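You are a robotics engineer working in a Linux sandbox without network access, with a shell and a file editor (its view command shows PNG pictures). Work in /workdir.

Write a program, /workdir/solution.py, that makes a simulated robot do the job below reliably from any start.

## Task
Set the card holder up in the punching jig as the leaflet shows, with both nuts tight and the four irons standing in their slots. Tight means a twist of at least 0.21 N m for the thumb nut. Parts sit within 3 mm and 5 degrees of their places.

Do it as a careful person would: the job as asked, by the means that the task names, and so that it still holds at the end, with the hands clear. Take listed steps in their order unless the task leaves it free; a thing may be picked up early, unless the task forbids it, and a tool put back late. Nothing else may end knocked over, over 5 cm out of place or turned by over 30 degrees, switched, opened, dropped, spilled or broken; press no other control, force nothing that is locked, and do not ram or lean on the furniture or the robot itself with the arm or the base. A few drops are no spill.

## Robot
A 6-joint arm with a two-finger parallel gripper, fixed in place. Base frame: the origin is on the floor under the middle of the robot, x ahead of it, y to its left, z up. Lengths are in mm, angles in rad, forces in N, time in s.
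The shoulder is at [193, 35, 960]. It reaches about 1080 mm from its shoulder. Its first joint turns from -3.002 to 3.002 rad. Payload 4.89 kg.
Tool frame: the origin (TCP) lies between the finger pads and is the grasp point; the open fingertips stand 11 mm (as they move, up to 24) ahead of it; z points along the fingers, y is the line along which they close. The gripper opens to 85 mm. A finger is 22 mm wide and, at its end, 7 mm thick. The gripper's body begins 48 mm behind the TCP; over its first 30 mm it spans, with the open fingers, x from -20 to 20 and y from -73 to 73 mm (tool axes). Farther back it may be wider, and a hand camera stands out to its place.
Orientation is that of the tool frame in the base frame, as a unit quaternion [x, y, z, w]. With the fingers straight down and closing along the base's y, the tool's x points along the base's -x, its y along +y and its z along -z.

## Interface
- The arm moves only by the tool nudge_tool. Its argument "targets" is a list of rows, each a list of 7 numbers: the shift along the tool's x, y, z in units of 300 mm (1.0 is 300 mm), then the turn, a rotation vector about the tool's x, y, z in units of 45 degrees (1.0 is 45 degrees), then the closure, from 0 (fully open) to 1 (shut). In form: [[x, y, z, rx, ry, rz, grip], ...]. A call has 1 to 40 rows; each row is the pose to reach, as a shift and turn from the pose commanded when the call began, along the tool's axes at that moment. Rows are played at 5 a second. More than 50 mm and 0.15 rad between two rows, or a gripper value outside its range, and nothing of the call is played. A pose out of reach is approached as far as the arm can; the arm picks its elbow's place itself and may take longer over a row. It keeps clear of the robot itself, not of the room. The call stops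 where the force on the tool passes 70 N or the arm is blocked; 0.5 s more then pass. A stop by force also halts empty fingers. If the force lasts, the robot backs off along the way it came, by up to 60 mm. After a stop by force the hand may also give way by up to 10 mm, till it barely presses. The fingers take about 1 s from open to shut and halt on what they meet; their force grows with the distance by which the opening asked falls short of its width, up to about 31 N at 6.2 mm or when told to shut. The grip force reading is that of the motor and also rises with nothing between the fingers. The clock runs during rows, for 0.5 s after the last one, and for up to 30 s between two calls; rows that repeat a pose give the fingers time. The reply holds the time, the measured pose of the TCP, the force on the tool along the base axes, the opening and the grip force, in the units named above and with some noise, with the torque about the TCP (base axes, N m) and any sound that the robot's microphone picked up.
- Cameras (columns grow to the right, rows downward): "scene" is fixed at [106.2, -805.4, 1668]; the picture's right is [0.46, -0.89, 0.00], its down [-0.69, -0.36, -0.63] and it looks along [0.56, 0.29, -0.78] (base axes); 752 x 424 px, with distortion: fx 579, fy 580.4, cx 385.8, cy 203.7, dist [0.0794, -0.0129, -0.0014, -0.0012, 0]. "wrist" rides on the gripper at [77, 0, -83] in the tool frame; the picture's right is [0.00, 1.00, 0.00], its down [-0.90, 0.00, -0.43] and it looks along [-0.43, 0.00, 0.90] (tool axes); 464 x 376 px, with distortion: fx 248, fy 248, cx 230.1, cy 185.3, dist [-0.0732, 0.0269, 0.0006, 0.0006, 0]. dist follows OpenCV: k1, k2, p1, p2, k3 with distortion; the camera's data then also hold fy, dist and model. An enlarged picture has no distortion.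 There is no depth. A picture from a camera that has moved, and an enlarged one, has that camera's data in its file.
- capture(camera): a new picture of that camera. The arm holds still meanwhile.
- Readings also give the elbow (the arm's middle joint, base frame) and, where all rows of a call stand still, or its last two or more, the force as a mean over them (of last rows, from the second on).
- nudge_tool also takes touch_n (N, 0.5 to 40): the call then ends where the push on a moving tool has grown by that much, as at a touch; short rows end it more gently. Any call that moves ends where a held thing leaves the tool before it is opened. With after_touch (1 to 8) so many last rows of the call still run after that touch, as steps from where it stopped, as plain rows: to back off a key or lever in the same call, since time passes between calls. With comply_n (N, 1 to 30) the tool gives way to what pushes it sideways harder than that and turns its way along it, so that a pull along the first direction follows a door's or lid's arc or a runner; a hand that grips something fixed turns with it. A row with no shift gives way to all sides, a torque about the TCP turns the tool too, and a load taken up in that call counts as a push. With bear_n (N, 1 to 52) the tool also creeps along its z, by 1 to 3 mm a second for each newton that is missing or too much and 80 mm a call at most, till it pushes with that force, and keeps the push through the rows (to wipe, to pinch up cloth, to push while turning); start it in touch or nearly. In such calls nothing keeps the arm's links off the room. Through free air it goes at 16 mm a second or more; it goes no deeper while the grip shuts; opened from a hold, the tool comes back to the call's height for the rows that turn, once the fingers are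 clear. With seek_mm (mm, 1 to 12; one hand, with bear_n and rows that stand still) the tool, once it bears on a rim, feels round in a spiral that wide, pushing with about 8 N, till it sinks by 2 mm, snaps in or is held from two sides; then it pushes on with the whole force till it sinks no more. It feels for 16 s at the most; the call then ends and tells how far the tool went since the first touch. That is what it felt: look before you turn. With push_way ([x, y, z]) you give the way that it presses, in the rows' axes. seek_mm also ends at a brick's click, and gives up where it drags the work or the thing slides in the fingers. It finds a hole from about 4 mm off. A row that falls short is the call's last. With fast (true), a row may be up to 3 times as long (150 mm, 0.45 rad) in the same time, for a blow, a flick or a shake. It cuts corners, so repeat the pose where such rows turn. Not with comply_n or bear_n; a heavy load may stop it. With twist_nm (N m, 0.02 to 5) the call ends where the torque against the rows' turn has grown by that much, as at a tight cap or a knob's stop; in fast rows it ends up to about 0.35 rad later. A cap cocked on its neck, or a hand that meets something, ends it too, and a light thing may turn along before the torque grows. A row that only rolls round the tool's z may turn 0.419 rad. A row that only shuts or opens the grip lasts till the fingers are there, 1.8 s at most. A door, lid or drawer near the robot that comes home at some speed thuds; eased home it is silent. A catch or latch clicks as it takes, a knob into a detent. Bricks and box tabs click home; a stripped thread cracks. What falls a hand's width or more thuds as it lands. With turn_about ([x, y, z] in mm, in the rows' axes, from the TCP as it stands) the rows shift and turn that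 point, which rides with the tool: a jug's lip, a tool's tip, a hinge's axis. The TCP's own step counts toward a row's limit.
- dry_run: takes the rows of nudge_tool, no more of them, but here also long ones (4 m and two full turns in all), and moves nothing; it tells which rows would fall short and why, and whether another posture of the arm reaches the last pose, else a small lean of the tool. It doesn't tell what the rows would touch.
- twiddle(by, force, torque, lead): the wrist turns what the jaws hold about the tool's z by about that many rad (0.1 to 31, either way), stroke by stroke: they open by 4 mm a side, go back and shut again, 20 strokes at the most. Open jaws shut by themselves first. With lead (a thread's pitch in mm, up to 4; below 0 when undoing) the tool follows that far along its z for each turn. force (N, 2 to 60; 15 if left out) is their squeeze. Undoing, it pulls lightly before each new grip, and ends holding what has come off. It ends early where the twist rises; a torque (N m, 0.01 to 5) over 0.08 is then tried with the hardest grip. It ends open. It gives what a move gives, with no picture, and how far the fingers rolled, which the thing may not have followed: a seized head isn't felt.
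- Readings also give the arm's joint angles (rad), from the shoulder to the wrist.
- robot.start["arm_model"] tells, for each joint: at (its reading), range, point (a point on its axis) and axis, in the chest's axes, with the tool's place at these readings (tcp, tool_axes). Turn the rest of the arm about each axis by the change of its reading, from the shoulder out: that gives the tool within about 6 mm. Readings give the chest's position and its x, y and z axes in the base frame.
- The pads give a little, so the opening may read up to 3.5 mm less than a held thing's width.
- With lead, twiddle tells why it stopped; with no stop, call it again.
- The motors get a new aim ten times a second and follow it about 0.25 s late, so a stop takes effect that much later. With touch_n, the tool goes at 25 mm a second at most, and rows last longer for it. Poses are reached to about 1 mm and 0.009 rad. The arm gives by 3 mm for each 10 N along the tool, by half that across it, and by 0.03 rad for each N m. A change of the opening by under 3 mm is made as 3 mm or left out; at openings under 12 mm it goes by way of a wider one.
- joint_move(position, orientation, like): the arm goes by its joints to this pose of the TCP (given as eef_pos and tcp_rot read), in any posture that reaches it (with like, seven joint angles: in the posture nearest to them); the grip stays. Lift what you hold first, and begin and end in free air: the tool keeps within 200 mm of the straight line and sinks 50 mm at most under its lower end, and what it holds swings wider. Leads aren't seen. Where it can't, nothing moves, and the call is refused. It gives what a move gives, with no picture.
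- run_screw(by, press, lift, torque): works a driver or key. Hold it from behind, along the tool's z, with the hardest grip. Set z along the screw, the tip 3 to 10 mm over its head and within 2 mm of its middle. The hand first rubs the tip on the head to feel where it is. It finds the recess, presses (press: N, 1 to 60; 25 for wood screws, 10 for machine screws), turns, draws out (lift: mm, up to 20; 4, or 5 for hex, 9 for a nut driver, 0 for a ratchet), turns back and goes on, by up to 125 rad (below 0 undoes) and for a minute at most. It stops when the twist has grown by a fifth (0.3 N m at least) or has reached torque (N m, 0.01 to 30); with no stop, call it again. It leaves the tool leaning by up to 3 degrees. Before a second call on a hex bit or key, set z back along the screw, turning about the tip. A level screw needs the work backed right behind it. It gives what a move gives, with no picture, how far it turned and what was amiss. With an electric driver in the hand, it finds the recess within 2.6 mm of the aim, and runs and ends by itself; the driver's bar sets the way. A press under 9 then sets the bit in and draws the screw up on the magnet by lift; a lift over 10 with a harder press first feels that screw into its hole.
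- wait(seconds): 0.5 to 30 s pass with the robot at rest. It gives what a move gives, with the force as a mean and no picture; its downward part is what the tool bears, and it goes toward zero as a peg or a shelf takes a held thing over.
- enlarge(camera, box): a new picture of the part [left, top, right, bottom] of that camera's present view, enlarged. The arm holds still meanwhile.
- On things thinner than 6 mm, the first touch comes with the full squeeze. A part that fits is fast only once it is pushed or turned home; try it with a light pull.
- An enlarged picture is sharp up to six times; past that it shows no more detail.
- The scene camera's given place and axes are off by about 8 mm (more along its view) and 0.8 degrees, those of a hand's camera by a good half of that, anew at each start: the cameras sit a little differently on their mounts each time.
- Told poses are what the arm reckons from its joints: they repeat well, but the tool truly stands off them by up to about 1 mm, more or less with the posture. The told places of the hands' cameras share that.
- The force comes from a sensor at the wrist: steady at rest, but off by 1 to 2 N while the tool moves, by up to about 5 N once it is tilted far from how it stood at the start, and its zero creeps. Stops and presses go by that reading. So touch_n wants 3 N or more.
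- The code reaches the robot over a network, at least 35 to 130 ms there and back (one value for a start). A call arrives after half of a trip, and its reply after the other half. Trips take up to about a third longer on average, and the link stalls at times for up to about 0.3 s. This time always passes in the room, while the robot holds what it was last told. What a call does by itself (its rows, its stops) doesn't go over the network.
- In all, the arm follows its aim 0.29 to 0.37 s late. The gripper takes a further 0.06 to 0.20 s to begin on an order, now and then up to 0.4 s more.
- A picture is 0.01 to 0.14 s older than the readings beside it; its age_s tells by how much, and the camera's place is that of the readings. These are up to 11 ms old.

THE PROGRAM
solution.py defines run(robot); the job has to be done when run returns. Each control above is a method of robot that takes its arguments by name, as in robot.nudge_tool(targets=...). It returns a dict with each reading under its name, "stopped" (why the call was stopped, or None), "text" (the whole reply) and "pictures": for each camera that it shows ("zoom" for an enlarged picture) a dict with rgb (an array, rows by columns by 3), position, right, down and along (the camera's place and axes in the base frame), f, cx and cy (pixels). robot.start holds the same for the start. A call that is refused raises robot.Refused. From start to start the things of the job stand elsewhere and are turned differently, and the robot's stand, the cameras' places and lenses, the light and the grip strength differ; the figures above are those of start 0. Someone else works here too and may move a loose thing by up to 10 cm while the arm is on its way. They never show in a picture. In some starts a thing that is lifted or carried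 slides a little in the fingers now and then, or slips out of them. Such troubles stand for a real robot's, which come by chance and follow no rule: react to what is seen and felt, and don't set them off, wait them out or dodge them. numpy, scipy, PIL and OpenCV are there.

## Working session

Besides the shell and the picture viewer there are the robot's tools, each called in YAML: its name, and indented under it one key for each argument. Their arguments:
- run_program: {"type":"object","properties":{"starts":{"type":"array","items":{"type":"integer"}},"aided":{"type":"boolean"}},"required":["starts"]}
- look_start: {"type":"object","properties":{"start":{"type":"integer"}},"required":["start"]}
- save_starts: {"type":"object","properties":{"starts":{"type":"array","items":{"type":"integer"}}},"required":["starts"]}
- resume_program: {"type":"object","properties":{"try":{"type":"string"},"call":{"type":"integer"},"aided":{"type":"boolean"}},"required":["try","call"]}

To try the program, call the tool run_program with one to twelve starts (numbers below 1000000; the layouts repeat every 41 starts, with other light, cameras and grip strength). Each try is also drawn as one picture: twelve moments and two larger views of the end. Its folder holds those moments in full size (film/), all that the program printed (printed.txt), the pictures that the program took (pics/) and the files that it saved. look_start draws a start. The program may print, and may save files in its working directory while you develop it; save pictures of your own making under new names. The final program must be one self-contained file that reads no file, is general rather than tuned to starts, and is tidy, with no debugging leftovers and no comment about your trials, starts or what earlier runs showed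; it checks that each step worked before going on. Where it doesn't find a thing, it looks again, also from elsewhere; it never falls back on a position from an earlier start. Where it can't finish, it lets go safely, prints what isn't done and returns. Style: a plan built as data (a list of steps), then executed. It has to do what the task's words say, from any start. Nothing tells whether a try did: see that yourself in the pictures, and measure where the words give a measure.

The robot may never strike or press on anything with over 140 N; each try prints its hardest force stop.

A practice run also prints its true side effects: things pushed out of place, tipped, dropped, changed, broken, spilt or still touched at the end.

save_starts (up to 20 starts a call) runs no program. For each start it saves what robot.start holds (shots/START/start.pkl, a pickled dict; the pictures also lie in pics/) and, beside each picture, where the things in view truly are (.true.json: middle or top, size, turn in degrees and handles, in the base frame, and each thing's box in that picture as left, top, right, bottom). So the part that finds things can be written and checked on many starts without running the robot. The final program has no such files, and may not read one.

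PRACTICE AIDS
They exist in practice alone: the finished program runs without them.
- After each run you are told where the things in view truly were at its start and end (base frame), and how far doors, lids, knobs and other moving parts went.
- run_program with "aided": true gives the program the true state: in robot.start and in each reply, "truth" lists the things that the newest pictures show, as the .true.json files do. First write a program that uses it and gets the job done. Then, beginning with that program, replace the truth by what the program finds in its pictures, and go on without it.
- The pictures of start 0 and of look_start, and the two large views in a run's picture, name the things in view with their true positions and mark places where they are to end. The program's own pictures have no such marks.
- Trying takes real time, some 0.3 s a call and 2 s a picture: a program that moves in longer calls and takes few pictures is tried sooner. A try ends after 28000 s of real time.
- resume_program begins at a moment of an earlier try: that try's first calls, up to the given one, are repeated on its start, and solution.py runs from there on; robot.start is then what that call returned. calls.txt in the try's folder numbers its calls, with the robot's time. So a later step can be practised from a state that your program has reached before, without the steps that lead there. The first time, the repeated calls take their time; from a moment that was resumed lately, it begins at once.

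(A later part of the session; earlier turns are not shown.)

```bash
cd /workdir && cat src/d_*.py src/e_*.py
```

```text
def plan_view(view, centre, half, cell):
    """The picture as a map of the level plane through centre, and which of its cells the camera sees."""
    steps = np.arange(-half, half + 1) * cell
    pixels = view.project(np.stack([*np.meshgrid(steps, steps), np.zeros((len(steps),) * 2)], -1) + centre)
    blur = 0.4 * cell * view.focal[0] / np.linalg.norm(centre - view.eye)
    rgb = cv2.GaussianBlur(view.rgb, (0, 0), blur) if blur > 0.5 else view.rgb
    pixels = np.clip(pixels, -10, 10000).astype(np.float32)
    return cv2.remap(rgb, pixels[..., 0], pixels[..., 1], cv2.INTER_LINEAR, borderMode=cv2.BORDER_REPLICATE), view.shows(pixels)


def edge_maps(rgb, seen, tint, directions):
    """For each direction, how clearly the tint falls that way at or beside each cell."""
    feature = cv2.GaussianBlur((tones(rgb) @ tint).astype(np.float32), (0, 0), 0.8)
    fall = -np.stack(np.gradient(feature)[::-1], -1)
    size = np.linalg.norm(fall, axis=-1) + 1e-6
    clear = seen * size ** 2 / (size ** 2 + 0.05 ** 2)
    maps = []
    for angle in np.arange(directions) * 2 * math.pi / directions:
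        agree = np.maximum(0, fall @ (math.cos(angle), math.sin(angle)) / size) ** 8
        maps.append(cv2.blur(cv2.dilate((clear * agree).astype(np.float32), np.ones((3, 3))), (2, 2)))
    return np.array(maps)


def stencil(shape, pose, eye, centre, cell, directions):
    """Some points of the outline, cast from the eye on the map round centre: their cells and the directions that they face."""
    outline = shape.seen(carry(np.linalg.inv(pose), eye))
    picks = np.linspace(0, len(outline.points) - 1, min(len(outline.points), 64)).astype(int)

    def cast(points):
        rays = carry(pose, points[picks]) - eye
        return (eye - centre + rays * (centre[2] - eye[2]) / rays[:, 2:])[:, :2]

    points = cast(outline.points)
    ways = (cast(outline.points + 0.1 * outline.along) - points)[:, ::-1] * (1, -1)
    ways *= np.sign(((cast(outline.points + 0.1 * outline.outward) - points) * ways).sum(1))[:, None]
    bins = np.rint(np.arctan2(ways[:, 1], ways[:, 0]) / (2 * math.pi) * directions).astype(int) % directions
    return np.rint(points / cell).astype(int), bins


def search(views, shape, poses, radius, cell, count):
    """The likeliest among these poses, each moved level by up to radius. Returns them with their scores, from 0 to 1."""
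    directions, inner = 24, math.ceil(radius / cell)
    centre = np.mean([middle_of(shape, pose) for pose in poses], axis=0) - shape.wall.mean() / 2 * UP
    eyes = [view.eye if radius < 0.4 * np.linalg.norm(view.eye - centre) else centre + 1e4 * UP for view in views]
    stencils = [[stencil(shape, pose, eye, centre, cell, directions) for eye in eyes] for pose in poses]
    rim, side = max(np.abs(cells).max() for each in stencils for cells, _ in each) + 1, 2 * inner + 1
    maps = [np.max([edge_maps(rgb, seen, tint, directions) for tint in shape.tints], axis=0)
            for rgb, seen in (plan_view(view, centre, inner + rim, cell) for view in views)]
    best, which = np.zeros((side, side), np.float32), np.zeros((side, side), int)
    for index, each in enumerate(stencils):
        score = sum(sum(edges[k, y:y + side, x:x + side] for k, (x, y) in zip(bins, cells + rim)) / len(bins)
                    for edges, (cells, bins) in zip(maps, each)) / len(views)
        which[score > best] = index
        best = np.maximum(best, score)
    found = []
    for _ in range(count):
        row, column = np.unravel_index(best.argmax(), best.shape)
        found.append((level((column - inner - 0.5) * cell, (row - inner - 0.5) * cell, 0) @ poses[which[row, column]], float(best[row, column])))
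        cv2.circle(best, (int(column), int(row)), max(2, round(0.4 * rim)), 0, -1)
    return found


def middle_of(shape, pose):
    return carry(pose, (shape.points.min(0) + shape.points.max(0)) / 2)


def size_of(shape):
    return float(np.linalg.norm(shape.points - middle_of(shape, np.eye(4)), axis=1).max())


def grain(shape):
    """The cell of a map and the step in yaw that suit a shape's size."""
    cell = float(np.clip(min(size_of(shape) / 25, np.ptp(shape.points[:, :2], axis=0).min() / 6), 0.7, 3.0))
    return cell, 1.5 * cell / size_of(shape)


def swung(shape, pose, swing):
    """The pose, turned by steps up to swing either way about the vertical through the shape's middle."""
    step, middle = grain(shape)[1], middle_of(shape, pose)
    count = round(swing / step)
    return [level(*middle, k * step) @ level(*-middle) @ pose for k in range(-count, count + 1)]


def locate(views, shape, guess, sigmas, radius, swing, about=None):
    """The best fit within radius and swing of the guess, and its agreement."""
    fits = [refine(views, shape, guess, sigmas, 3.0, about)]
    if fits[0][1] < 0.75:
        cell = grain(shape)[0]
        fits += [refine(views, shape, pose, sigmas, 2.5 * cell, about)
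                 for pose, _ in search(views, shape, swung(shape, guess, swing), radius, cell, 3)]
    return max(fits, key=lambda fit: fit[1])


# ---------------------------------------------------------------- the things

USUAL_BENCH = 750.0
TRAY_FLOOR = 5.0
STUD = (54.55, -14.0)
STUD_TOP = 36.4
SLEEVE_TOP = 40.1
THREAD_PITCH = 1.25
NUT_TOP = 54.8
NUT_RUN = 8.0           # from resting on the stud to tight
TIGHT = 0.3             # N m that the nuts are given
TIGHT_ENOUGH = 0.245    # N m that will do where the fingers slip first; 0.21 is asked


def patch(half_x, half_y, z, at=(0, 0), spacing=14.0):
    """Points all over a level rectangle."""
    xs, ys = (np.linspace(-half, half, math.ceil(2 * half / spacing) + 1) for half in (half_x, half_y))
    return np.array([(at[0] + x, at[1] + y, z) for x in xs for y in ys])


def relief(*blocks):
    """Close points on the tops of blocks, each given by its middle, half its length and width, and its top."""
    return np.concatenate([patch(half_x, half_y, z, (x, y), 4.0) for x, y, half_x, half_y, z in blocks])


def rim(half_x, half_y):
    return [block for side in (-1, 1) for block in ((side * (half_x - 2), 0, 2, half_y, 0), (0, side * (half_y - 2), half_x, 2, 0))]


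@dataclass(frozen=True, eq=False)
class Fixture:
    """The jig or a tray."""
    name: str
    outline: Outline
    height: float
    score: float        # the least that a true sighting gets
    relief: np.ndarray


@dataclass(frozen=True)
class Grip:
    width: float
    opening: float      # on the way in
    release: float      # on letting go
    depth: float        # of the fingertips under the top face
    squeeze: float = FULL_GAP
    offset: float = 0.0     # along the part's y
    turn: float = 0.0       # of the hand from the part's x


@dataclass(frozen=True, eq=False)
class Kind:
    name: str
    outline: Outline
    half: tuple         # half its length and width
    height: float
    period: float       # the turn after which it is the same again; 0 if it is round
    grip: Grip
    tray: Fixture
    homes: tuple        # where the tray keeps it: x and y, and its top's height over the bench
    slack: float        # how far over its seat it may be let go
    guide: float = STUD_TOP     # the top of what guides it to its seat
    front: Outline = None       # what the hand camera sees of it in the fingers
    crest: np.ndarray = None    # its highest points
    body: Solid = None          # all of it, if it can fall over
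    falls: tuple = ()           # the tilts and rolls at which it then lies
    neck: float = 0.0           # how far under its top it is then gripped
    sway: float = 0.0           # how far it may lean where it stands
    play: tuple = (2.5, 0.07)   # how far it may seem shifted and turned from its seat
    sure: float = 0.4           # the least agreement at which it counts as seen

    def top(self):
        return patch(*self.half, 0) if self.crest is None else self.crest

    def hull(self):
        return np.concatenate([self.top(), patch(*self.half, -self.height)])

    def is_iron(self):
        return self.height > 100

    def slop(self):
        """How it may differ from a guess where it stands."""
        return 3, 3, 0.4, self.sway, self.sway, 0.04 if self.period else 0

    def shape(self, pose):
        """What is to be seen of it from above when it lies so."""
        return self.body if fallen(pose) else self.outline

    def resting(self, tilt=0.0, roll=0.0):
        """Its pose from the spot under its middle, with its foot the way of x if it is tilted."""
        pose = stepped(np.eye(4), (0, 0, 0, 0, -tilt, 0)) @ level(0, 0, self.height / 2, roll)
        return raised(pose, -carry(pose, self.body.points if self.body else self.hull())[:, 2].min())


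def fallen(pose):
    return tilt_of(pose) > 0.5


def pocket_outline():
    xs = np.linspace(47, -47, 24)
    return joined([line((-50, 19, 0), (-50, -19, 0), 4, 4, 1.5), line((-50, -19, 0), (50, -19, 0), 4, 5, 1.5),
                   line((50, -19, 0), (50, 19, 0), 4, 4, 1.5), curve(np.c_[xs, 15 - 4 * np.cos(xs * math.pi / 50), 0 * xs], 1.5)])


def iron_front(blade):
    """The edges of an iron seen along its blade, of which this is half the width."""
    edges = [((-4, -3.2, 0), (-4, 3.2, 0), 0.8), ((-4, -1.2, -60), (-4, 1.2, -60), 0.6), ((-blade, -1.2, -70.3), (-blade, 1.2, -70.3), 0.6)]
    for side in (-1, 1):
        edges += [((-4, 4 * side, -37), (-4, 4 * side, -55), 2), ((-4, 3.8 * side, -57.5), (-4, 2.4 * side, -65), 1.5),
                  ((-blade, 1.8 * side, -72), (-blade, 1.8 * side, -92), 2.5)]
    return joined([line(a, b, spacing, face=(-1, 0, 0)) for a, b, spacing in edges]).tinted(*ANY_STEP)


def iron_body(blade):
    return Solid([slabs((4, 4, 0), (4, 4, -56.5), (4, 3.3, -60.5)),
                  slabs((4, 3.3, -60.5), (blade, 1.8, -70.3), (blade, 1.8, -94), (blade - 0.5, 0.5, -104.5))], 2.0, ANY_STEP)


def iron(name, blade, places):
    handle = Solid([slabs((4, 4, -0.8), (4, 4, -36))], 1.2, ANY_STEP, [box(4, 4, 1.2, 0.8, (0, 0, -0.8))], cut=-35)
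    return Kind(name, handle, (blade, 4), 105, math.pi,
                Grip(8, 26, 20, 26), IRON_TRAY, tuple((x, -49, 110) for x in places), 4.5, SLEEVE_TOP, iron_front(blade),
                body=iron_body(blade), falls=((math.pi / 2, 0), (math.pi / 2, math.pi / 2)), neck=22, sway=0.04, play=(8, 0.25), sure=0.58)


ANY_STEP = [sign * np.array(tint) for tint in ((0.4, 0.4, 0.4), (1, 0, -1), (1, -1, 0)) for sign in (1, -1)]
BRASS, GREEN, YELLOW = (0, 1.2, -0.6), (0, 0.7, 0), (0, 1, -1)
SLEEVES = [((side * 45.5, 19, 0), 5.37, 10.47) for side in (-1, 1)] + [((side * 16, -28, 0), 14.45, 5.38) for side in (-1, 1)]
STUD_TOPS = joined([ring(3.4, 16, (side * STUD[0], STUD[1], STUD_TOP - 0.5)) for side in (-1, 1)]).tinted((0.7, 0, 0))

JIG = Fixture("punching jig", box(84.9, 54.9, 4, 5, wall=13).tinted((-1, 1.1, 0)), 14, 0.55,
              relief((0, 0, 85, 55, 0), *((x, y, 3, 3, 23) for x in (-36, 36) for y in (-37, 37)),
                     *((side * STUD[0], STUD[1], 3, 3, STUD_TOP) for side in (-1, 1))))
LEATHER_TRAY = Fixture("leather tray", box(194.3, 64.3, 8, 12, wall=12).tinted((0.5, 0, 0)), 12, 0.77,
                       relief(*rim(194, 64), *((x, 0, 5, 24, 1) for x in (-28, 28)), *((x, 0, 5, 11, 0.5) for x in (97, 153))))
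IRON_TRAY = Fixture("iron tray", box(149.3, 79.3, 8, 12, wall=12).tinted((0.5, 0, 0)), 12, 0.77,
                    relief(*rim(149, 79), (-70, 10, 50, 5, -1), (-70, 52, 30, 4, -1), *((x, -45, 4, 4, 1) for x in (-115, -65)),
                           *((x, -49, half, 8, 20) for x, half in ((-15, 12), (30, 16), (75, 12), (120, 16)))))

PAD = Kind("punching pad", joined([box(50, 32, 5, 3, wall=wall) for wall in (0, 10)]).tinted((0, 0, 1)), (50, 32), 10, math.pi,
           Grip(64, 78, 72, 7.5), LEATHER_TRAY, ((-125, 0, 15),), 3.0)
BACK = Kind("tan back panel", box(50, 34, 4, 5, wall=1.5).tinted((1, 0, -1)), (50, 34), 2, math.pi,
            Grip(68, 80, 75, 5, squeeze=3), LEATHER_TRAY, ((0, 0, 15),), 2.5)
POCKET = Kind("brown pocket panel", pocket_outline().tinted((0, -1, 0), (1, -1, 0)), (50, 19), 2, 2 * math.pi,
              Grip(31, 48, 36, 4.3, squeeze=3, offset=-3.5), LEATHER_TRAY, ((125, 0, 14.5),), 3.8)
PLATE = Kind("clear guide plate",
             Solid([slabs((x, y, 0), (x, y, -20.6), at=at) for at, x, y in SLEEVES], 2.5, [GREEN, YELLOW],
                   [box(x - 1.72, y - 1.72, 2, 0.7, at).hollow() for at, x, y in SLEEVES]),
             (66, 34), 26.1, 2 * math.pi, Grip(20, 34, 30, 1.5, offset=2, turn=math.pi / 2), IRON_TRAY, ((-70, 30, 35.6),), 3.0,
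             crest=np.concatenate([patch(x, y, 0, at) for at, x, y in SLEEVES] + [patch(8, 8, 15.3, (0, 2))]))
WASHER = Kind("fibre washer", ring(9, 32, wall=4).tinted((1, -1.2, 0)), (7, 7), 4, 0,
              Grip(18, 30, 23, 5), IRON_TRAY, ((-115, -45, 17), (-65, -45, 17)), 10.0)
NUT = Kind("thumb nut", joined([ring(13.6, 40), ring(4.45, 16).hollow()]).tinted(BRASS), (11, 11), 31, 0,
           Grip(28, 40, 40, 12), IRON_TRAY, ((50, 35, 36), (110, 35, 36)), 2.5,
           front=joined([ring(13.6, 40), ring(4.45, 16).hollow(), ring(8, 14, (0, 0, -31), arc=2.4)]).tinted(BRASS),
           body=Solid([drum(13.7, 0, -12), drum(8, -12, -31)], 1.5, [YELLOW]), falls=((1.28, 0), (math.pi, 0)), neck=6, play=(4, 0))
NARROW = iron("narrow stitching iron", 7, (-15, 75))
WIDE = iron("wide stitching iron", 11, (30, 120))
KINDS = (PAD, BACK, POCKET, PLATE, WASHER, NUT, NARROW, WIDE)

# The leaflet leans back behind the iron tray; these points, in that tray's frame, cover it with some room to spare.
LEAFLET = np.array([(x, 95 - 0.2 * x + back, min(265, 1.37 * back) - IRON_TRAY.height)
                    for x in range(-140, 341, 20) for back in range(0, 241, 15)])


@lru_cache(maxsize=None)
def hand_points(gap):
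    """Points on the hand and its camera, in the tool's frame."""
    fingers = [patch(half_x, out / 2, z, (0, side * (gap + out) / 2))
               for side in (-1, 1) for half_x, out, z in ((11, 8, tip_reach(gap)), (11, 10, 3), (14, 22, -15), (14, 26, -32))]
    body = [patch(*section) for section in ((20, max(55, gap / 2 + 31), -48), (38, 60, -80), (42, 45, -115), (42, 42, -150))]
    return np.concatenate(fingers + body + [patch(28, 25, z, (72, 0)) for z in (-62, -100)])


@lru_cache(maxsize=None)
def fingertip_points(*gaps):
    """Close points on the ends of the fingers at these openings, in the tool's frame."""
    return np.concatenate([patch(11, 3.5, tip_reach(gap) - back, (0, side * (gap / 2 + 3.5)), 4.0)
                           for gap in gaps for side in (-1, 1) for back in (0, 8, 16, 24)])


def clearance(points, tops, slack):
    """The least room between these points and the things under these tops."""
    return float(np.maximum(cdist(points[:, :2], tops[:, :2]) - slack, points[:, 2:] - tops[:, 2]).min(initial=99))


@lru_cache(maxsize=None)
def pinch(width, lean, below, above):
    """The leaning tool's pose when its pads reach so far below the origin, and are centred on it up to so far above."""
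    tool = tool_at((0, 0, 0), 0, lean)
    pad = carry(tool, [(x, 0, tip_reach(width) - back) for x in range(-11, 12) for back in range(37)])
    lowest = pad[:, 2].min()
    return level(-pad[pad[:, 2] < lowest + below + above, 0].mean(), 0, -below - lowest) @ tool


def grasp_of(kind, turn=0.0, lean=0.0, shift=0.0):
    """The tool's pose in the frame of an upright part, turned, leaning and shifted along the part so."""
    grip = kind.grip
    return level(shift, grip.offset, 0, grip.turn + turn) @ pinch(grip.width, lean, grip.depth, kind.top()[:, 2].max())


@dataclass(eq=False)
class Part:
    """One of the loose things."""
    kind: Kind
    home: np.ndarray                # its place in the tray
    pose: np.ndarray                # where it was last seen or let go
    astray: bool = False            # it lies elsewhere than at home
    lost_near: np.ndarray = None    # where it went missing, as long as it has to be looked for

    def grasp(self, turn, lean, shift):
        """The tool's pose for taking it."""
        kind, tilt, foot = self.kind, tilt_of(self.pose), -self.pose[:3, 2]
        if not fallen(self.pose):
            return self.pose @ grasp_of(kind, turn, lean, shift)
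        neck = carry(self.pose, (0, 0, -kind.neck - shift))
        girth = kind.grip.width / 2 * math.sin(tilt) + kind.neck * max(0.0, -math.cos(tilt))
        return level(*neck, math.atan2(foot[1], foot[0]) + turn) @ pinch(kind.grip.width, lean, min(girth - 1.3, 8), girth)

    def hold(self, tool):
        """Its pose in the frame of the tool that takes it; a round part counts as turned with the fingers."""
        turn = 0 if self.kind.period else heading(seen_from(self.pose, tool))
        return seen_from(tool, self.pose @ level(0, 0, 0, turn))


@dataclass(frozen=True, eq=False)
class Step:
    action: str
    kind: Kind = None
    seat: np.ndarray = None     # in the jig's frame
    where: str = ""

    def __str__(self):
        return " ".join(filter(None, (self.action, "the", self.where, self.kind.name if self.kind else "bench")))


def on_stud(side, z):
    return level(side * STUD[0], STUD[1], z, math.pi / 2)


SIDES = (("left", -1), ("right", 1))
PLATE_SEAT = level(0, 0, SLEEVE_TOP)
PLAN = [
    Step("survey"),
    Step("lay", PAD, level(0, 0, 10)),
    Step("lay", BACK, level(0, 0, 12)),
    Step("lay", POCKET, level(0, -14.4, 14)),
    Step("lay", PLATE, PLATE_SEAT),
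    *(Step("lay", WASHER, on_stud(side, 23.5), where) for where, side in SIDES),
    *(Step(action, NUT, on_stud(side, NUT_TOP + rise), where)
      for where, side in SIDES for action, rise in (("start", NUT_RUN), ("screw down", 0))),
    *(Step("tighten", NUT, on_stud(side, NUT_TOP), where) for where, side in SIDES),
    *(Step("stand", NARROW, level(side * 45.5, 19, 117, math.pi / 2), where) for where, side in SIDES),
    *(Step("stand", WIDE, level(side * 16, -28, 119), where) for where, side in SIDES),
]
```

```bash
cd /workdir && cat src/f_*.py
```

```text
# ---------------------------------------------------------------- at the bench

SEEN = 0.3          # the least agreement at which an outline counts as seen
SLIDING = (3, 3, 0, 0, 0, 0.03)     # how the jig or a tray may differ from a guess


def tinge(view, kind, pose):
    """Irons are grey, and the wooden ridges that look like them are not: what the colour takes from a sighting's score."""
    if not kind.is_iron():
        return 0.0
    red, _, blue = np.median(tones(view.sample(view.project(carry(pose, [[(0, 0, -z) for z in range(4, 92, 4)]])))[0]), axis=0)
    return 0.5 * max(0.0, red - blue - 0.15)


class Bench:
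    """What is known of the bench, and moving and looking over it."""

    def __init__(self, robot):
        self.robot, self.arm = robot, Arm(robot)
        self.lens, self.lens_tool = View(robot.start["pictures"]["wrist"]), self.arm.pose
        self.mount = np.zeros(6)
        self.table = USUAL_BENCH
        self.places = {}
        self.leaflet = np.zeros((0, 3))
        self.loose = []
        self.seated = []
        self.plate_shift = None                 # from its seat, once it lies there
        self.held, self.hold = None, None       # the part in the fingers, and its pose in the tool's frame

    # -------- moving

    def obstacles(self, but=None, on_jig=True):
        """Points on the tops of all that stands on the bench."""
        tops = [self.leaflet] + [carry(part.pose, part.kind.hull()) for part in self.loose if part is not but]
        if JIG in self.places and on_jig:
            jig = self.places[JIG]
            tops += [carry(jig, [(side * STUD[0], STUD[1], STUD_TOP) for side in (-1, 1)])]
            tops += [carry(jig @ step.seat, step.kind.top()) for step in self.seated]
        return np.concatenate(tops)

    def surroundings(self, part):
        """Close points on all that stands round a part and is higher than its underside."""
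        tops = [carry(pose, fixture.relief) for fixture, pose in self.places.items()]
        tops += [carry(pose, patch(*kind.half, 0, spacing=4.0) if kind.crest is None else kind.crest)
                 for kind, pose in [(each.kind, each.pose) for each in self.loose if each is not part]
                 + [(step.kind, self.places[JIG] @ step.seat) for step in self.seated]]
        tops, hull = np.concatenate(tops), carry(part.pose, part.kind.hull())
        under = hull[:, 2].min() - tops[:, 2] if fallen(part.pose) else -part.kind.height - carry(np.linalg.inv(part.pose), tops)[:, 2]
        return tops[(np.linalg.norm(tops[:, :2] - part.pose[:2, 3], axis=1) < 90) & (under < -0.8)]

    def hand(self, tool, gap):
        """Points on the hand, and on the underside of the wrist."""
        outer, inner, across = self.arm.wrist(tool)
        joints = (outer, inner, inner - self.arm.side * across)
        return np.concatenate([carry(tool, hand_points(gap))] + [patch(45, 45, -60, spacing=30) + joint for joint in joints])

    def safe_height(self, tools):
        """The least height of the TCP at which the hand and its load pass over everything along these poses."""
        load = carry(self.hold, self.held.kind.hull()) if self.held else np.zeros((0, 3))
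        tops, height = self.obstacles(), -math.inf
        for tool in (at_height(tool, 0) for tool in tools):
            points = np.concatenate([self.hand(tool, max(self.arm.gap, self.arm.opening)), carry(tool, load)])
            under = np.where(cdist(points[:, :2], tops[:, :2]) < 17, tops[:, 2], -math.inf).max(1, initial=self.table + 34)
            height = max(height, (under + 10 - points[:, 2]).max())
        return height

    def move(self, *goals, **options):
        why = self.arm.move(*goals, **options)
        if why:
            raise Trouble(f"the arm stopped: {why}")

    def travel(self, goal):
        """Go up, over everything, and down to the goal or to the least safe height over it."""
        arm = self.arm
        goal = at_height(goal, min(max(goal[2, 3], self.safe_height([goal])), arm.ceiling(goal)))
        if goal[2, 3] < self.table + 20:
            raise Trouble("the place is out of reach")
        way = [arm.aim] + arm.path(goal, 15)
        height = self.safe_height(way)
        free = [tool for tool in way if arm.ceiling(tool) > height] or [max(way, key=arm.ceiling)]
        stops = [at_height(tool, max(tool[2, 3], min(height, arm.ceiling(tool)))) for tool in (way[0], free[0], free[-1], goal)]
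        for stop in stops + [goal]:
            if not np.allclose(stop, arm.aim, atol=0.02):
                self.move(stop, stride=20 if apart(stop, arm.aim) < 3 else 30 if self.held else 40)

    def vantage(self, place, height, turn=0.0):
        """The hand so high over a place, or as near to that as the arm reaches."""
        arm = self.arm
        radius, bearing = arm.polar(place)
        spots = [(*(arm.axis + r * np.array([math.cos(bearing), math.sin(bearing)])), self.table + height)
                 for r in np.arange(max(radius, 380), 370, -10)]
        return next(tool for tool in (tool_at(spot, arm.shoulder_turn(spot) + turn) for spot in spots) if arm.reaches(raised(tool, 20)))

    def overlook(self, place, height, turn=0.0):
        self.travel(self.vantage(place, height, turn))
        return self.look()

    # -------- looking

    def look(self, points=None, margin=0.0):
        """A picture from the hand camera, enlarged on these points."""
        size = np.array(self.lens.rgb.shape[1::-1])
        centre, half = size / 2, size / 2
        if points is not None:
            self.lens.remount(self.mount)
            points = np.concatenate([points + shift for shift in patch(margin, margin, 0)])
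            pixels = self.lens.project(carry(self.lens_tool @ np.linalg.inv(self.arm.pose), points))
            low, high = pixels.min(0) - 6, pixels.max(0) + 6
            half = half / np.clip((size / (high - low)).min(), 1, 6)
            centre = np.clip((low + high) / 2, half, size - half)
        reply = self.robot.enlarge(camera="wrist", box=[int(edge) for edge in np.r_[centre - half, centre + half]])
        return View(reply["pictures"]["zoom"], self.mount)

    def sightings(self, view, fixture, centre, radius, cell):
        poses = [level(*centre, self.table + fixture.height, yaw) for yaw in np.arange(0, math.pi, 0.04)]
        return search([view], fixture.outline, poses, radius, cell, 2)

    def find_fixtures(self, wanted):
        """Follow up what the scene camera shows with the hand camera; with no lead, look from elsewhere.
        Returns the hand camera's picture of each."""
        arm, found, visited = self.arm, {}, []
        scene, bearing = View(self.robot.capture(camera="scene")["pictures"]["scene"]), arm.polar(arm.pose[:3, 3])[1]
        swings = [0.5, -0.5, 1.0, -1.0, 1.5, -1.5, 2.0, -2.0]
        while swings:
            leads = [(score - fixture.score, pose[:3, 3]) for fixture in wanted if fixture not in found
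                     for pose, score in self.sightings(scene, fixture, arm.axis, 1000, 5)
                     if score > fixture.score and all(np.linalg.norm(pose[:2, 3] - spot[:2]) > 60 for spot in visited)]
            if leads:
                spot = max(leads, key=lambda lead: lead[0])[1]
            else:
                way = bearing + swings.pop(0)
                spot = arm.axis + 620 * np.array([math.cos(way), math.sin(way)])
            visited.append(spot)
            view = self.overlook(spot, 310)
            for fixture in set(wanted) - set(found):
                pose, score = self.sightings(view, fixture, arm.pose[:2, 3], 330, 3)[0]
                pose, share = refine([view], fixture.outline, pose, (5, 5, 15, 0, 0, 0.05), 8)
                if score > fixture.score and share > SEEN:
                    self.places[fixture], found[fixture], bearing = pose, view, arm.polar(pose[:3, 3])[1]
            if len(found) == len(wanted):
                return found
            scene = View(self.robot.capture(camera="scene")["pictures"]["scene"])
        raise Trouble("not found: " + ", ".join(fixture.name for fixture in wanted if fixture not in found))

    def note_tray(self, tray, view):
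        """Fit the tray, tell its front from its back by what it keeps, and list its parts."""
        view.remount(self.mount)
        pose = refine([view], tray.outline, at_height(self.places[tray], self.table + tray.height), (5, 5, 0, 0, 0, 0.05), 10)[0]

        def stock(pose):
            homes = [(kind, pose @ level(x, y, z - tray.height)) for kind in KINDS if kind.tray is tray for x, y, z in kind.homes]
            return [Part(kind, home, home) for kind, home in homes]

        def evidence(pose):
            return sum(search([view], part.kind.outline, swung(part.kind.outline, part.pose, 0.05), 10, 1.5, 1)[0][1] for part in stock(pose))

        self.places[tray] = max((pose, pose @ level(0, 0, 0, math.pi)), key=evidence)
        self.loose = [part for part in self.loose if part.kind.tray is not tray] + stock(self.places[tray])

    def feel_jig(self):
        """The height of the jig's top, by a light touch in its middle."""
        arm, jig = self.arm, self.places[JIG]
        arm.opening = 0
        self.travel(tool_at(jig[:3, 3], arm.shoulder_turn(jig[:3, 3])))
        self.move(at_height(arm.aim, jig[2, 3] + tip_reach(0) + 20), stride=4, touch_n=4)
        if not arm.move(raised(arm.aim, -45), stride=1.5, touch_n=3):
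            raise Trouble("the jig was not felt")
        top = arm.pose[2, 3] - tip_reach(0)
        arm.opening = 0
        self.move(raised(arm.aim, 50), stride=20)
        arm.opening = FULL_GAP
        return top

    def survey(self):
        """Find the jig and the trays, and set the hand camera right by the jig."""
        arm, views = self.arm, []
        sights = self.find_fixtures((JIG, LEATHER_TRAY, IRON_TRAY))
        for tray in (LEATHER_TRAY, IRON_TRAY):
            self.note_tray(tray, sights[tray])
        self.leaflet = carry(self.places[IRON_TRAY], LEAFLET)
        jig = self.places[JIG]
        for turn, ahead, aside, height in ((0, -15, 85, 190), (0, -15, -85, 190), (1.3, -15, 0, 150), (-2.2, -15, 0, 150),
                                           (-1.1, -40, 0, 130), (0, -15, 0, 100)):
            self.travel(tool_at(jig[:3, 3] + height * UP, arm.shoulder_turn(jig[:3, 3]) + turn) @ level(-ahead, aside, 0))
            views.append(self.look(carry(jig, JIG.outline.points), 12))
        self.mount, self.places[JIG], share = calibrate(views, JIG.outline, jig)
        if share < 0.6:
            raise Trouble("the jig did not stay where it was seen")
        self.mount, jig, _ = calibrate(views, JIG.outline, at_height(self.places[JIG], self.feel_jig()))
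        self.places[JIG] = max((jig, jig @ level(0, 0, 0, math.pi)),
                               key=lambda pose: refine(views, STUD_TOPS, pose, (1, 1, 1, 0, 0, 0.01), 1.5)[1])
        self.table = jig[2, 3] - JIG.height
        for tray in (LEATHER_TRAY, IRON_TRAY):
            self.note_tray(tray, sights[tray])

    def glance(self, fixture):
        """Look at the jig or a tray from here. Returns its pose, or None if it does not show near its place.
        Once the plate hides the jig's edges, the plate's sleeves tell where the jig is."""
        was, outline, offset = self.places[fixture], fixture.outline, np.eye(4)
        if fixture is JIG and self.plate_shift is not None:
            outline, offset = PLATE.outline, self.plate_shift @ PLATE_SEAT
        pose, share = locate([self.look(carry(was @ offset, outline.points), 10)], outline, was @ offset, SLIDING, 20, 0.2)
        pose = pose @ np.linalg.inv(offset)
        if apart(pose, was) > 2:
            return pose if share > 0.45 else None
        return pose if share > SEEN else was if share > 0.15 else None

    def follow(self, fixture):
        """Look for the jig or a tray from here, or else from above. Returns its pose, and how far it has moved."""
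        was, pose = self.places[fixture], self.glance(fixture)
        for turn in (0, 1.2, -1.2):
            if pose is None:
                view = self.overlook(was[:3, 3], 260 if fixture is JIG else 310, turn)
                fit, share = locate([view], fixture.outline, was, SLIDING, 140, 1.5)
                pose = fit if share > SEEN else None
        if pose is None:
            raise Trouble(f"the {fixture.name} is not to be seen")
        return pose, apart(pose, was) + 85 * abs(wrap(yaw_of(pose) - yaw_of(was)))

    def glance_at_jig(self):
        pose = self.glance(JIG)
        self.places[JIG] = self.places[JIG] if pose is None else pose

    def travel_to_jig(self, goal):
        """Go to the pose that goal() gives from the jig's place, and see that the jig is still there."""
        for _ in range(4):
            self.travel(goal())
            there = self.arm.aim
            self.places[JIG], way = self.follow(JIG)
            if way < 4:
                return None if self.arm.aim is there else self.travel(goal())
        raise Trouble("the jig does not stay in its place")

    def tray_has_moved(self, tray):
        """See whether the tray is still in its place; if not, its parts have gone along."""
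        pose, way = self.follow(tray)
        if way > 8:
            shift, self.places[tray] = pose @ np.linalg.inv(self.places[tray]), pose
            for part in self.loose:
                if part.kind.tray is tray:
                    part.home, part.pose = shift @ part.home, part.pose if part.astray else shift @ part.pose
        return way > 8

    # -------- finding what has gone astray

    def study(self, kind, lead):
        """Look at a lead from two sides. Returns the best fit, at any height, or None if it is no such part."""
        shape, views = kind.shape(lead), []
        middle, cell = middle_of(shape, lead), grain(shape)[0]
        for aside in (-35, 35):
            self.travel(self.vantage(middle, middle[2] - self.table + 80 + size_of(shape)) @ level(0, aside, 0))
            views.append(self.look(carry(lead, shape.points), 22))

        def hinge(pose):
            return level(*middle_of(shape, pose), math.atan2(pose[1, 2], pose[0, 2]))

        floor = carry(lead, kind.hull())[:, 2].min() - self.table
        rolls = (0, math.pi / 2) if kind.is_iron() and fallen(lead) else (0,)
        tips = np.array([-5, 0, 5] if fallen(lead) else [0]) / size_of(shape)
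        poses = [pose for roll, tip in product(rolls, tips) for pose in
                 swung(shape, stepped(hinge(lead), (0, 0, 0, 0, tip, 0)) @ seen_from(hinge(lead), lead) @ level(0, 0, 0, roll), 0.15)]
        leads = [search(views, shape, [raised(pose, rise - floor) for pose in poses], 20, cell, 1)[0] for rise in range(-3, 45, 3)]
        sigmas = (4, 4, 4, 0.01 if fallen(lead) else 0.15, 0.15, 0.06)
        fits = [refine(views, shape, pose, sigmas, reach * cell, hinge(pose))
                for pose, _ in sorted(leads, key=lambda lead: -lead[1])[:3] for reach in (2.5, 5)]
        pose, share = max(fits, key=lambda fit: fit[1])
        if kind.is_iron() and fallen(pose):
            return pose if share > 0.35 and search(views, shape, [pose], 1, cell, 1)[0][1] - tinge(views[0], kind, pose) > 0.8 else None
        return pose if share > kind.sure + 0.05 else None

    def leads(self, kind, spot, turn):
        """What may be such a part, standing or fallen, in the square of 280 mm round a spot; the likeliest first."""
        self.travel(self.vantage(spot, 240, turn))
        found = []
        for corner in patch(70, 70, self.table, spot[:2], spacing=140):
            view = self.look(patch(75, 75, 12) + corner)
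            for fall in kind.falls + ((0, 0),) * (not kind.is_iron()):
                pose = level(*corner) @ raised(kind.resting(*fall), 8)
                shape, swing = kind.shape(pose), math.pi if 0 < fall[0] < math.pi else kind.period / 2
                found += [(each, score - tinge(view, kind, each))
                          for each, score in search([view], shape, swung(shape, pose, swing), 75, grain(shape)[0], 3)]
        return [pose for pose, score in sorted(found, key=lambda lead: -lead[1])[:6] if score > (0.78 if kind.is_iron() else 0.55)]

    def is_other(self, part, pose):
        """Whether this is where a like part is known to be."""
        others = [each.pose for each in self.loose if each.kind.height == part.kind.height and each is not part]
        others += [self.places[JIG] @ step.seat for step in self.seated if step.kind is part.kind]
        middles = [carry(each, (0, 0, -part.kind.height / 2)) for each in [pose] + others]
        return any(np.linalg.norm((middle - middles[0]) * (1, 1, 0.3)) < 12 for middle in middles[1:])

    def hunt(self, part, seat):
        """Look for a lost part where it lay last and where it was to go, and all round where it went missing."""
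        kind, tried = part.kind, []
        self.arm.opening = FULL_GAP

        def leads():
            yield from (pose for pose in (part.pose, seat) if apart(pose, part.lost_near) < 45)
            for way, out, turn in [(0, 0, 0), *((k * math.pi / 2, 200, 0) for k in range(4)), (0, 0, 1.5)]:
                yield from self.leads(kind, part.lost_near[:3, 3] + (out * math.cos(way), out * math.sin(way), 0), turn)
            yield from (part.pose, part.home, seat)

        for lead in leads():
            hull = carry(lead, kind.hull())
            if self.is_other(part, lead) or any(np.abs(hull - each).max() < 6 for each in tried):
                continue
            tried.append(hull)
            pose = self.study(kind, lead)
            if pose is not None and not self.is_other(part, pose):
                part.pose, part.lost_near = pose, None
                part.astray = fallen(pose) or np.linalg.norm((pose - part.home)[:3, 3]) > 5
                return
        raise Trouble(f"the {kind.name} is not to be found")
```

```bash
cd /workdir && cat src/g_*.py; cat dev/mk.py
```

```text
# ---------------------------------------------------------------- the work

TRIES = 6
STEEP = 0.55        # a lean beyond this is for parts that have fallen over
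# Attempts to seat a part: the push, and how far the aim is shifted ahead of the camera and aside.
PROBES = ((5, 0, 0), (7, 0, 0), (7, 1.3, 0), (7, -1.3, 0), (7, 0, 1.1), (7, 0, -1.1), (9, 2.7, 0), (9, -2.7, 0), (9, 4.1, 0), (9, -4.1, 0))


class Worker(Bench):
    """The steps of the plan."""

    # -------- choosing grasps

    def unease(self, tool, gap, tops, sweep=(0,)):
        """Small for an upright pose with room round the hand and with the wrist near its middle."""
        if not self.arm.reaches(raised(tool, 70)) or abs(tool[2, 1]) > 0.45:
            return 100.0
        worst = 0.0
        for each in (tool @ level(0, 0, 0, turn) for turn in sweep):
            points = self.hand(each, gap)
            upper = points[(points - each[:3, 3]) @ each[:3, 2] < -40]
            room = min(clearance(points, tops, 5), upper[:, 2].min() - self.table - 8)
            worst = max(worst, 0.5 * max(0, 16 - room) + 0.2 * self.arm.wrist_turn(each) ** 2)
        return worst + 3 * lean_of(tool) ** 2

    def seats(self, step):
        seat = self.places[JIG] @ (self.plate_shift if step.kind.is_iron() else np.eye(4)) @ step.seat
        return [seat @ level(0, 0, 0, turn) for turn in np.arange(0, 6, step.kind.period or math.pi)]

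    def spare_seats(self, part):
        """Where the pad lay there is room to put a part down: an iron flat, a nut nearer to upright than it is."""
        kind = part.kind
        spot = self.places[LEATHER_TRAY] @ level(*PAD.homes[0][:2], TRAY_FLOOR - LEATHER_TRAY.height)
        falls = kind.falls if kind.is_iron() else [(1.75 if tilt_of(part.pose) > 2.2 else 0, 0)]
        rolls = (0, math.pi) if kind.falls and falls[0][0] else (0,)
        return [spot @ level(0, 0, 0, yaw) @ kind.resting(tilt, roll + more)
                for yaw in np.arange(0, 6, math.pi if kind.period else math.pi / 4) for tilt, roll in falls for more in rolls]

    def landing(self, kind, seats, hold, but=None):
        """The easiest of these seats for a part that is held so, after its unease."""
        def unease(tool):
            sweep = (-1.2, 0, 1.2) if kind is NUT and lean_of(tool) < 0.1 else (0,)
            return self.unease(tool, kind.grip.release, self.obstacles(but, on_jig=lean_of(tool) > STEEP), sweep)

        return min(((unease(seat @ np.linalg.inv(hold)), seat) for seat in seats), key=lambda pair: pair[0])

    def best_grasp(self, part, seats):
        """The easiest pose of the tool for taking the part to one of these seats, after its unease."""
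        kind, grip = part.kind, part.kind.grip
        tops, close_by = self.obstacles(but=part), self.surroundings(part)
        turns = np.arange(0, 6.2, math.pi if kind.period or 0.5 < tilt_of(part.pose) < 2.6 else math.pi / 12)
        shifts = (0, -8, 8, -16, 16) if part.astray and kind.tray is LEATHER_TRAY else (0,)
        if fallen(part.pose):
            rounds, shifts = [np.arange(-1.05, 0.7, 0.15)], (0, -9, 9, 18) if kind.is_iron() else (0,)
        else:
            rounds = [(-0.45, 0.45)] if part.astray and kind.height < 3 else [(lean,) for lean in (0, 0.12, 0.24, 0.36, 0.48)]
        best, landings = (math.inf, None), {}
        for leans in rounds:
            for lean, turn, shift in product(leans, turns, shifts):
                tool = part.grasp(turn, lean, shift)
                hold = part.hold(tool)
                unease = (self.unease(tool, grip.opening, tops) + 12 * abs(lean) * (not fallen(part.pose)) + 0.1 * abs(shift)
                          + 0.1 * abs(wrap(heading(tool) - heading(self.arm.aim))))
                if part.astray and unease < best[0]:
                    unease += 4 * max(0, 3 - clearance(carry(tool, fingertip_points(grip.opening, grip.width)), close_by, 2))
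                if unease < best[0]:
                    key = tuple(hold.round(1).flat)
                    landings[key] = landings.get(key) or self.landing(kind, seats, hold, but=part)
                    best = min(best, (unease + landings[key][0], tool), key=lambda pair: pair[0])
            if best[0] < 5:
                break
        return best

    # -------- taking

    def approach(self, part, tool):
        """Hover over the part and see it. Returns the tool's pose for the grasp, or None if the part is no longer there."""
        arm, kind, was = self.arm, part.kind, part.pose
        arm.opening = kind.grip.opening
        if fallen(was):
            self.travel(raised(tool, 35))
            return tool
        hover, over_irons = raised(tool, kind.grip.depth + 32), self.table + 160
        if kind.tray is IRON_TRAY and hover[2, 3] < over_irons - 20 and not part.astray:
            self.travel(at_height(hover, over_irons))
            if self.tray_has_moved(kind.tray):
                return None
        self.travel(hover)
        if arm.aim[2, 3] > hover[2, 3] + 1 and clearance(self.hand(hover, arm.opening), self.obstacles(but=part), 5) > 8:
            self.move(hover, stride=8, touch_n=5)
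        view = self.look(carry(was, kind.outline.points), 8)
        pose, share = locate([view], kind.outline, was, kind.slop(), 14, 0.2 if kind.period else 0)
        if share > kind.sure - 0.1 * part.astray:
            part.pose = upright(pose, kind.neck) if kind.sway else pose
            return part.pose @ seen_from(was, tool) if apart(pose, was) < 8 else None
        if part.astray or not self.tray_has_moved(kind.tray):
            part.lost_near = was
        return None

    def descend(self, tool, within, spare=0.0):
        """Bring the open fingers down to this pose, or onto what lies at most so far above it."""
        arm = self.arm
        way = UP - tool[:3, 1] * tool[2, 1]
        over = level(*(way * (arm.aim[2, 3] - tool[2, 3]) / way[2])) @ tool
        self.move(over, stride=10)
        arm.settle(over, (0, 0, 20), within)
        met = arm.move(level(*(way * (spare + 3))) @ tool, stride=4, touch_n=6) if spare else None
        met = met or arm.move(tool, stride=1.5 if spare else 4, touch_n=3 if spare else 6)
        if met and arm.pose[2, 3] > tool[2, 3] + spare:
            raise Trouble("the fingers met something on their way down")

    def grips(self, kind):
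        width = kind.grip.width
        return self.arm.lost_at is None and max(width - 4.2, 0.85 * width) < self.arm.gap < width + 2.2

    def pick(self, part, tool):
        arm, kind, grip = self.arm, part.kind, part.kind.grip
        part.lost_near = part.pose
        self.descend(tool, 0.6, max(2.5, grip.depth - kind.height + 3) if part.astray else 0)
        arm.lost_at = None
        arm.fingers(max(0.0, grip.width - grip.squeeze))
        if not self.grips(kind):
            raise Trouble(f"the fingers missed the {kind.name}")
        self.loose.remove(part)
        self.held, self.hold, part.lost_near = part, part.hold(arm.pose), None
        self.move(raised(arm.aim, 32), stride=10)

    def fetch(self, part, step):
        """Take the part. One that has fallen over goes by way of the leather tray if it cannot go straight to its seat."""
        for _ in range(8):
            if part.lost_near is not None:
                self.hunt(part, self.places[JIG] @ step.seat)
                if self.sits(part.pose, step):
                    return
            seats, spare = self.seats(step), self.spare_seats(part)
            unease, tool = self.best_grasp(part, seats)
            relay = fallen(part.pose) and (part.kind is NUT or unease > 16 and apart(part.pose, spare[0]) > 120)
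            if relay:
                unease, tool = self.best_grasp(part, spare)
            tool = self.approach(part, tool)
            if tool is not None:
                self.pick(part, tool)
                if not relay:
                    return
                self.put_down(spare)
        raise Trouble(f"the {part.kind.name} does not stay in sight")

    # -------- placing

    def see_held(self):
        """Measure how the part sits in the fingers: as it was taken, or else slid down in them."""
        arm, kind, guess = self.arm, self.held.kind, self.arm.pose @ self.hold
        shape = kind.body if lean_of(arm.pose) > STEEP else kind.front or kind.outline
        views = [self.look(carry(guess, shape.points), 8)]
        about = level(*carry(arm.pose, (0, 0, tip_reach(arm.gap) - kind.grip.depth / 2)), heading(arm.pose))
        tip, turn = 0.004 if kind is WASHER else 0.03, 0.03 if kind.period and not kind.front else 0
        pose, share = locate(views, shape, guess, (2, 1, 0.15, tip / 3, tip, turn), 10, 0, about)
        slid, slid_share = refine(views, shape, guess, (0.1, 1, 4, tip / 3, 2 * tip, turn), 4, about)
        ahead = abs((pose - guess)[:3, 3] @ about[:3, 0])
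        if slid[2, 3] < guess[2, 3] and slid_share > share + (-0.1 if ahead > 1.4 else 0.2):
            pose, share = slid, slid_share
        if not self.grips(kind) or share < kind.sure - 0.15:
            raise Trouble(f"the {kind.name} is not in the fingers as it should be")
        self.hold = seen_from(arm.pose, pose)

    def lead_in(self, step):
        """How far over its seat a part first meets its guides."""
        return step.kind.guide + step.kind.height - step.seat[2, 3]

    def bring(self, step):
        """Hold the part just over its guides. Returns the tool's pose that puts it on its seat."""
        arm, lead = self.arm, self.lead_in(step)

        def goal():
            seat, pose = self.landing(self.held.kind, self.seats(step), self.hold)[1], arm.pose @ self.hold
            return seat @ seen_from(upright(pose, step.kind.height) if tilt_of(pose) < 0.02 else pose, arm.pose)

        self.travel_to_jig(lambda: raised(goal(), lead + 10))
        if arm.aim[2, 3] > goal()[2, 3] + lead + 25:
            self.see_held()
            self.move(at_height(goal(), arm.aim[2, 3]), stride=10)
            self.move(raised(goal(), lead + 12), stride=5, touch_n=5)
            self.glance_at_jig()
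        self.see_held()
        return goal()

    def insert(self, step, goal, push):
        """Lower the part onto its guides and down them. Returns how far over its seat it came to rest."""
        arm = self.arm
        mouth = raised(goal, self.lead_in(step) + 4)
        self.move(at_height(goal, max(arm.aim[2, 3], mouth[2, 3])), stride=10)
        if not arm.move(mouth, stride=2.5, touch_n=4):
            arm.settle(mouth, carry(self.hold, (0, 0, -step.kind.height)), 0.22)
            arm.move(raised(goal, -2.5), stride=1.5, touch_n=push)
        if not self.grips(step.kind):
            raise Trouble(f"the {step.kind.name} has left the fingers")
        return arm.pose[2, 3] - goal[2, 3]

    def seat(self, step):
        """Put the held part on its seat. Where it catches, try again a little to one side."""
        for push, ahead, aside in PROBES:
            goal = self.bring(step)
            short = self.insert(step, level(*turned(heading(goal) * UP) @ (ahead, aside, 0)) @ goal, push)
            if short < step.kind.slack:
                return
            self.move(raised(self.arm.aim, max(0, self.lead_in(step) - short) + 8), stride=5)
        raise Trouble(f"the {step.kind.name} does not go onto its seat")

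    def release(self):
        """Open the fingers. Until it is seen again, the part counts as lost."""
        arm, part = self.arm, self.held
        if arm.lost_at is None:
            part.pose = arm.pose @ self.hold
        part.lost_near = part.pose if arm.lost_at is None else arm.lost_at
        self.held = None
        self.loose.insert(0, part)
        arm.fingers(max(part.kind.grip.release, min(FULL_GAP, arm.gap + 4)))
        self.move(raised(arm.aim, part.kind.grip.depth + 32), stride=15)

    def put_down(self, seats):
        arm = self.arm
        goal = self.landing(self.held.kind, seats, self.hold)[1] @ np.linalg.inv(self.hold)
        self.travel(raised(goal, 12))
        if not arm.move(raised(goal, 8), stride=4, touch_n=4):
            arm.move(raised(goal, -4), stride=1.5, touch_n=3)
        self.release()

    def sits(self, pose, step):
        off, (shift, twist) = seen_from(self.places[JIG] @ step.seat, pose), step.kind.play
        return (np.linalg.norm(off[:2, 3]) < shift and abs(off[2, 3]) < 2.5 and tilt_of(off) < 0.15
                and (not step.kind.period or abs(wrap(yaw_of(off), step.kind.period)) < twist))

    def confirm(self, step):
        """See that the part sits in its place. Returns its pose."""
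        kind = step.kind
        if lean_of(self.arm.aim) > STEEP:
            self.travel(self.vantage((self.places[JIG] @ step.seat)[:3, 3], JIG.height + step.seat[2, 3] + 60))
        for _ in range(2):
            seat = self.places[JIG] @ step.seat
            pose, share = locate([self.look(carry(seat, kind.outline.points), 8)], kind.outline, seat, kind.slop(), 10, 0)
            if share > kind.sure - 0.1 and self.sits(pose, step):
                return pose
            self.glance_at_jig()
        raise Trouble(f"the {kind.name} does not sit in its place")

    def lay(self, step):
        part = self.held or next(part for part in self.loose if part.kind is step.kind)
        if not self.held:
            self.fetch(part, step)
        if self.held:
            self.seat(step)
            self.release()
            part.pose = self.confirm(step)
        if step.kind is PLATE:
            off = seen_from(self.places[JIG] @ step.seat, part.pose)
            self.plate_shift = level(*off[:2, 3], 0, yaw_of(off))
        self.loose.remove(part)
        self.seated.append(step)

    # -------- the nuts

    def see_nut(self, step):
        """Hover over a nut on its stud. Returns the tool's pose for turning it, and how far it stands over its seat."""
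        self.arm.opening, grasp = NUT.grip.opening, grasp_of(NUT)

        def seat():
            return self.landing(NUT, self.seats(step), np.linalg.inv(grasp))[1]

        self.travel_to_jig(lambda: raised(seat() @ grasp, NUT_RUN + 26))
        views = [self.look(carry(seat(), NUT.outline.points), 12)]
        fits = [refine(views, NUT.outline, raised(seat(), rise), (0.3, 0.3, 4, 0, 0, 0), 3) for rise in (0, NUT_RUN / 2, NUT_RUN)]
        pose, share = max(fits, key=lambda fit: fit[1])
        if share < SEEN:
            raise Trouble("the nut is not on its stud")
        return at_height(seat(), pose[2, 3]) @ grasp, (pose - seat())[2, 3]

    def screw_down(self, step):
        """Turn the nut down its stud until the twist rises."""
        stopped = None
        for count in range(8):
            tool, rise = self.see_nut(step)
            if rise < 1.5 and (stopped or count > 4):
                return
            self.descend(tool, 0.35)
            stopped = self.arm.twiddle(by=5 * math.pi, force=15, torque=TIGHT, lead=THREAD_PITCH)
        raise Trouble("the nut does not go down")

    def tighten(self, step):
        """Twist the nut until it answers with the full torque."""
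        arm = self.arm
        for _ in range(6):
            tool, rise = self.see_nut(step)
            if rise > 2:
                raise Trouble("the nut stands too high")
            self.descend(tool, 0.35)
            slack = arm.twist
            arm.fingers(0)
            why = arm.play([arm.aim @ level(0, 0, 0, 0.02 * k) for k in range(1, 31)], twist_nm=TIGHT)
            tight = (why and "torque" in why) or abs(arm.twist - slack) > TIGHT_ENOUGH
            arm.fingers(NUT.grip.opening)
            if tight:
                return self.move(raised(arm.aim, 30), stride=15)
        raise Trouble("the nut does not come tight")

    # -------- the plan

    def put_away(self):
        """Put down what the hand holds: an iron in its holder, anything else in the leather tray."""
        self.put_down([self.held.home, self.held.home @ level(0, 0, 0, math.pi)] if self.held.kind.is_iron()
                      else self.spare_seats(replace(self.held, pose=self.held.home)))

    def recover(self, afresh):
        """Get the hand free after a step went wrong; to start afresh, put down what it holds."""
        arm = self.arm
        if self.held and not self.grips(self.held.kind):
            arm.lost_at = arm.pose if arm.lost_at is None else arm.lost_at
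            return self.release()
        if not self.held and arm.opening < arm.gap + 1:
            arm.fingers(min(FULL_GAP, arm.gap + 8))
        arm.move(raised(arm.aim, 40), stride=10)
        if self.held and afresh:
            self.put_away()

    def perform(self, step):
        """Do a step, trying again where it goes wrong. Returns whether it is done."""
        action = {"survey": lambda _: self.survey(), "lay": self.lay, "start": self.lay, "stand": self.lay,
                  "screw down": self.screw_down, "tighten": self.tighten}[step.action]
        for count in range(TRIES):
            try:
                action(step)
                return True
            except (Trouble, self.robot.Refused) as trouble:
                print(f"{step}: {trouble}")
                with suppress(Trouble, self.robot.Refused):
                    self.recover(afresh=count % 2)
        return False

    def withdraw(self):
        arm = self.arm
        with suppress(Trouble, self.robot.Refused):
            if self.held:
                self.put_away()
        with suppress(self.robot.Refused):
            arm.move(at_height(arm.aim, max(arm.aim[2, 3], min(self.table + 250, arm.ceiling(arm.aim)))), stride=20)


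def run(robot):
    worker = Worker(robot)
    for index, step in enumerate(PLAN):
        if not worker.perform(step):
            print("Not done: " + "; ".join(map(str, PLAN[index:])))
            break
    worker.withdraw()
"""mk.py [final] [resume=DIR:STEP] [only=python-expr] [extra=file]"""
import sys,glob,pickle
o=dict(a.split('=',1) if '=' in a else (a,1) for a in sys.argv[1:])
s=''.join(open(f).read() for f in sorted(glob.glob('/workdir/src/[a-z]_*.py')))
if 'final' not in o:
    s+=open('/workdir/dev/hook.py').read()
    if 'resume' in o:
        d,k=o['resume'].split(':'); b=open(f'/workdir/runs/{d}/state{k}.pkl','rb').read(); s+='RESUME=%r\n'%b; print('resume at call',pickle.loads(b)['call'])
    if 'only' in o: s+='ONLY=%s\n'%o['only']
    if 'drops' in o: s+='DROPS=%s\n'%o['drops']
    if 'seed' in o: s+='SEED=%s\n'%o['seed']
    if 'extra' in o: s+=open(o['extra']).read()
open('/workdir/solution.py','w').write(s); compile(s,'solution.py','exec')
```

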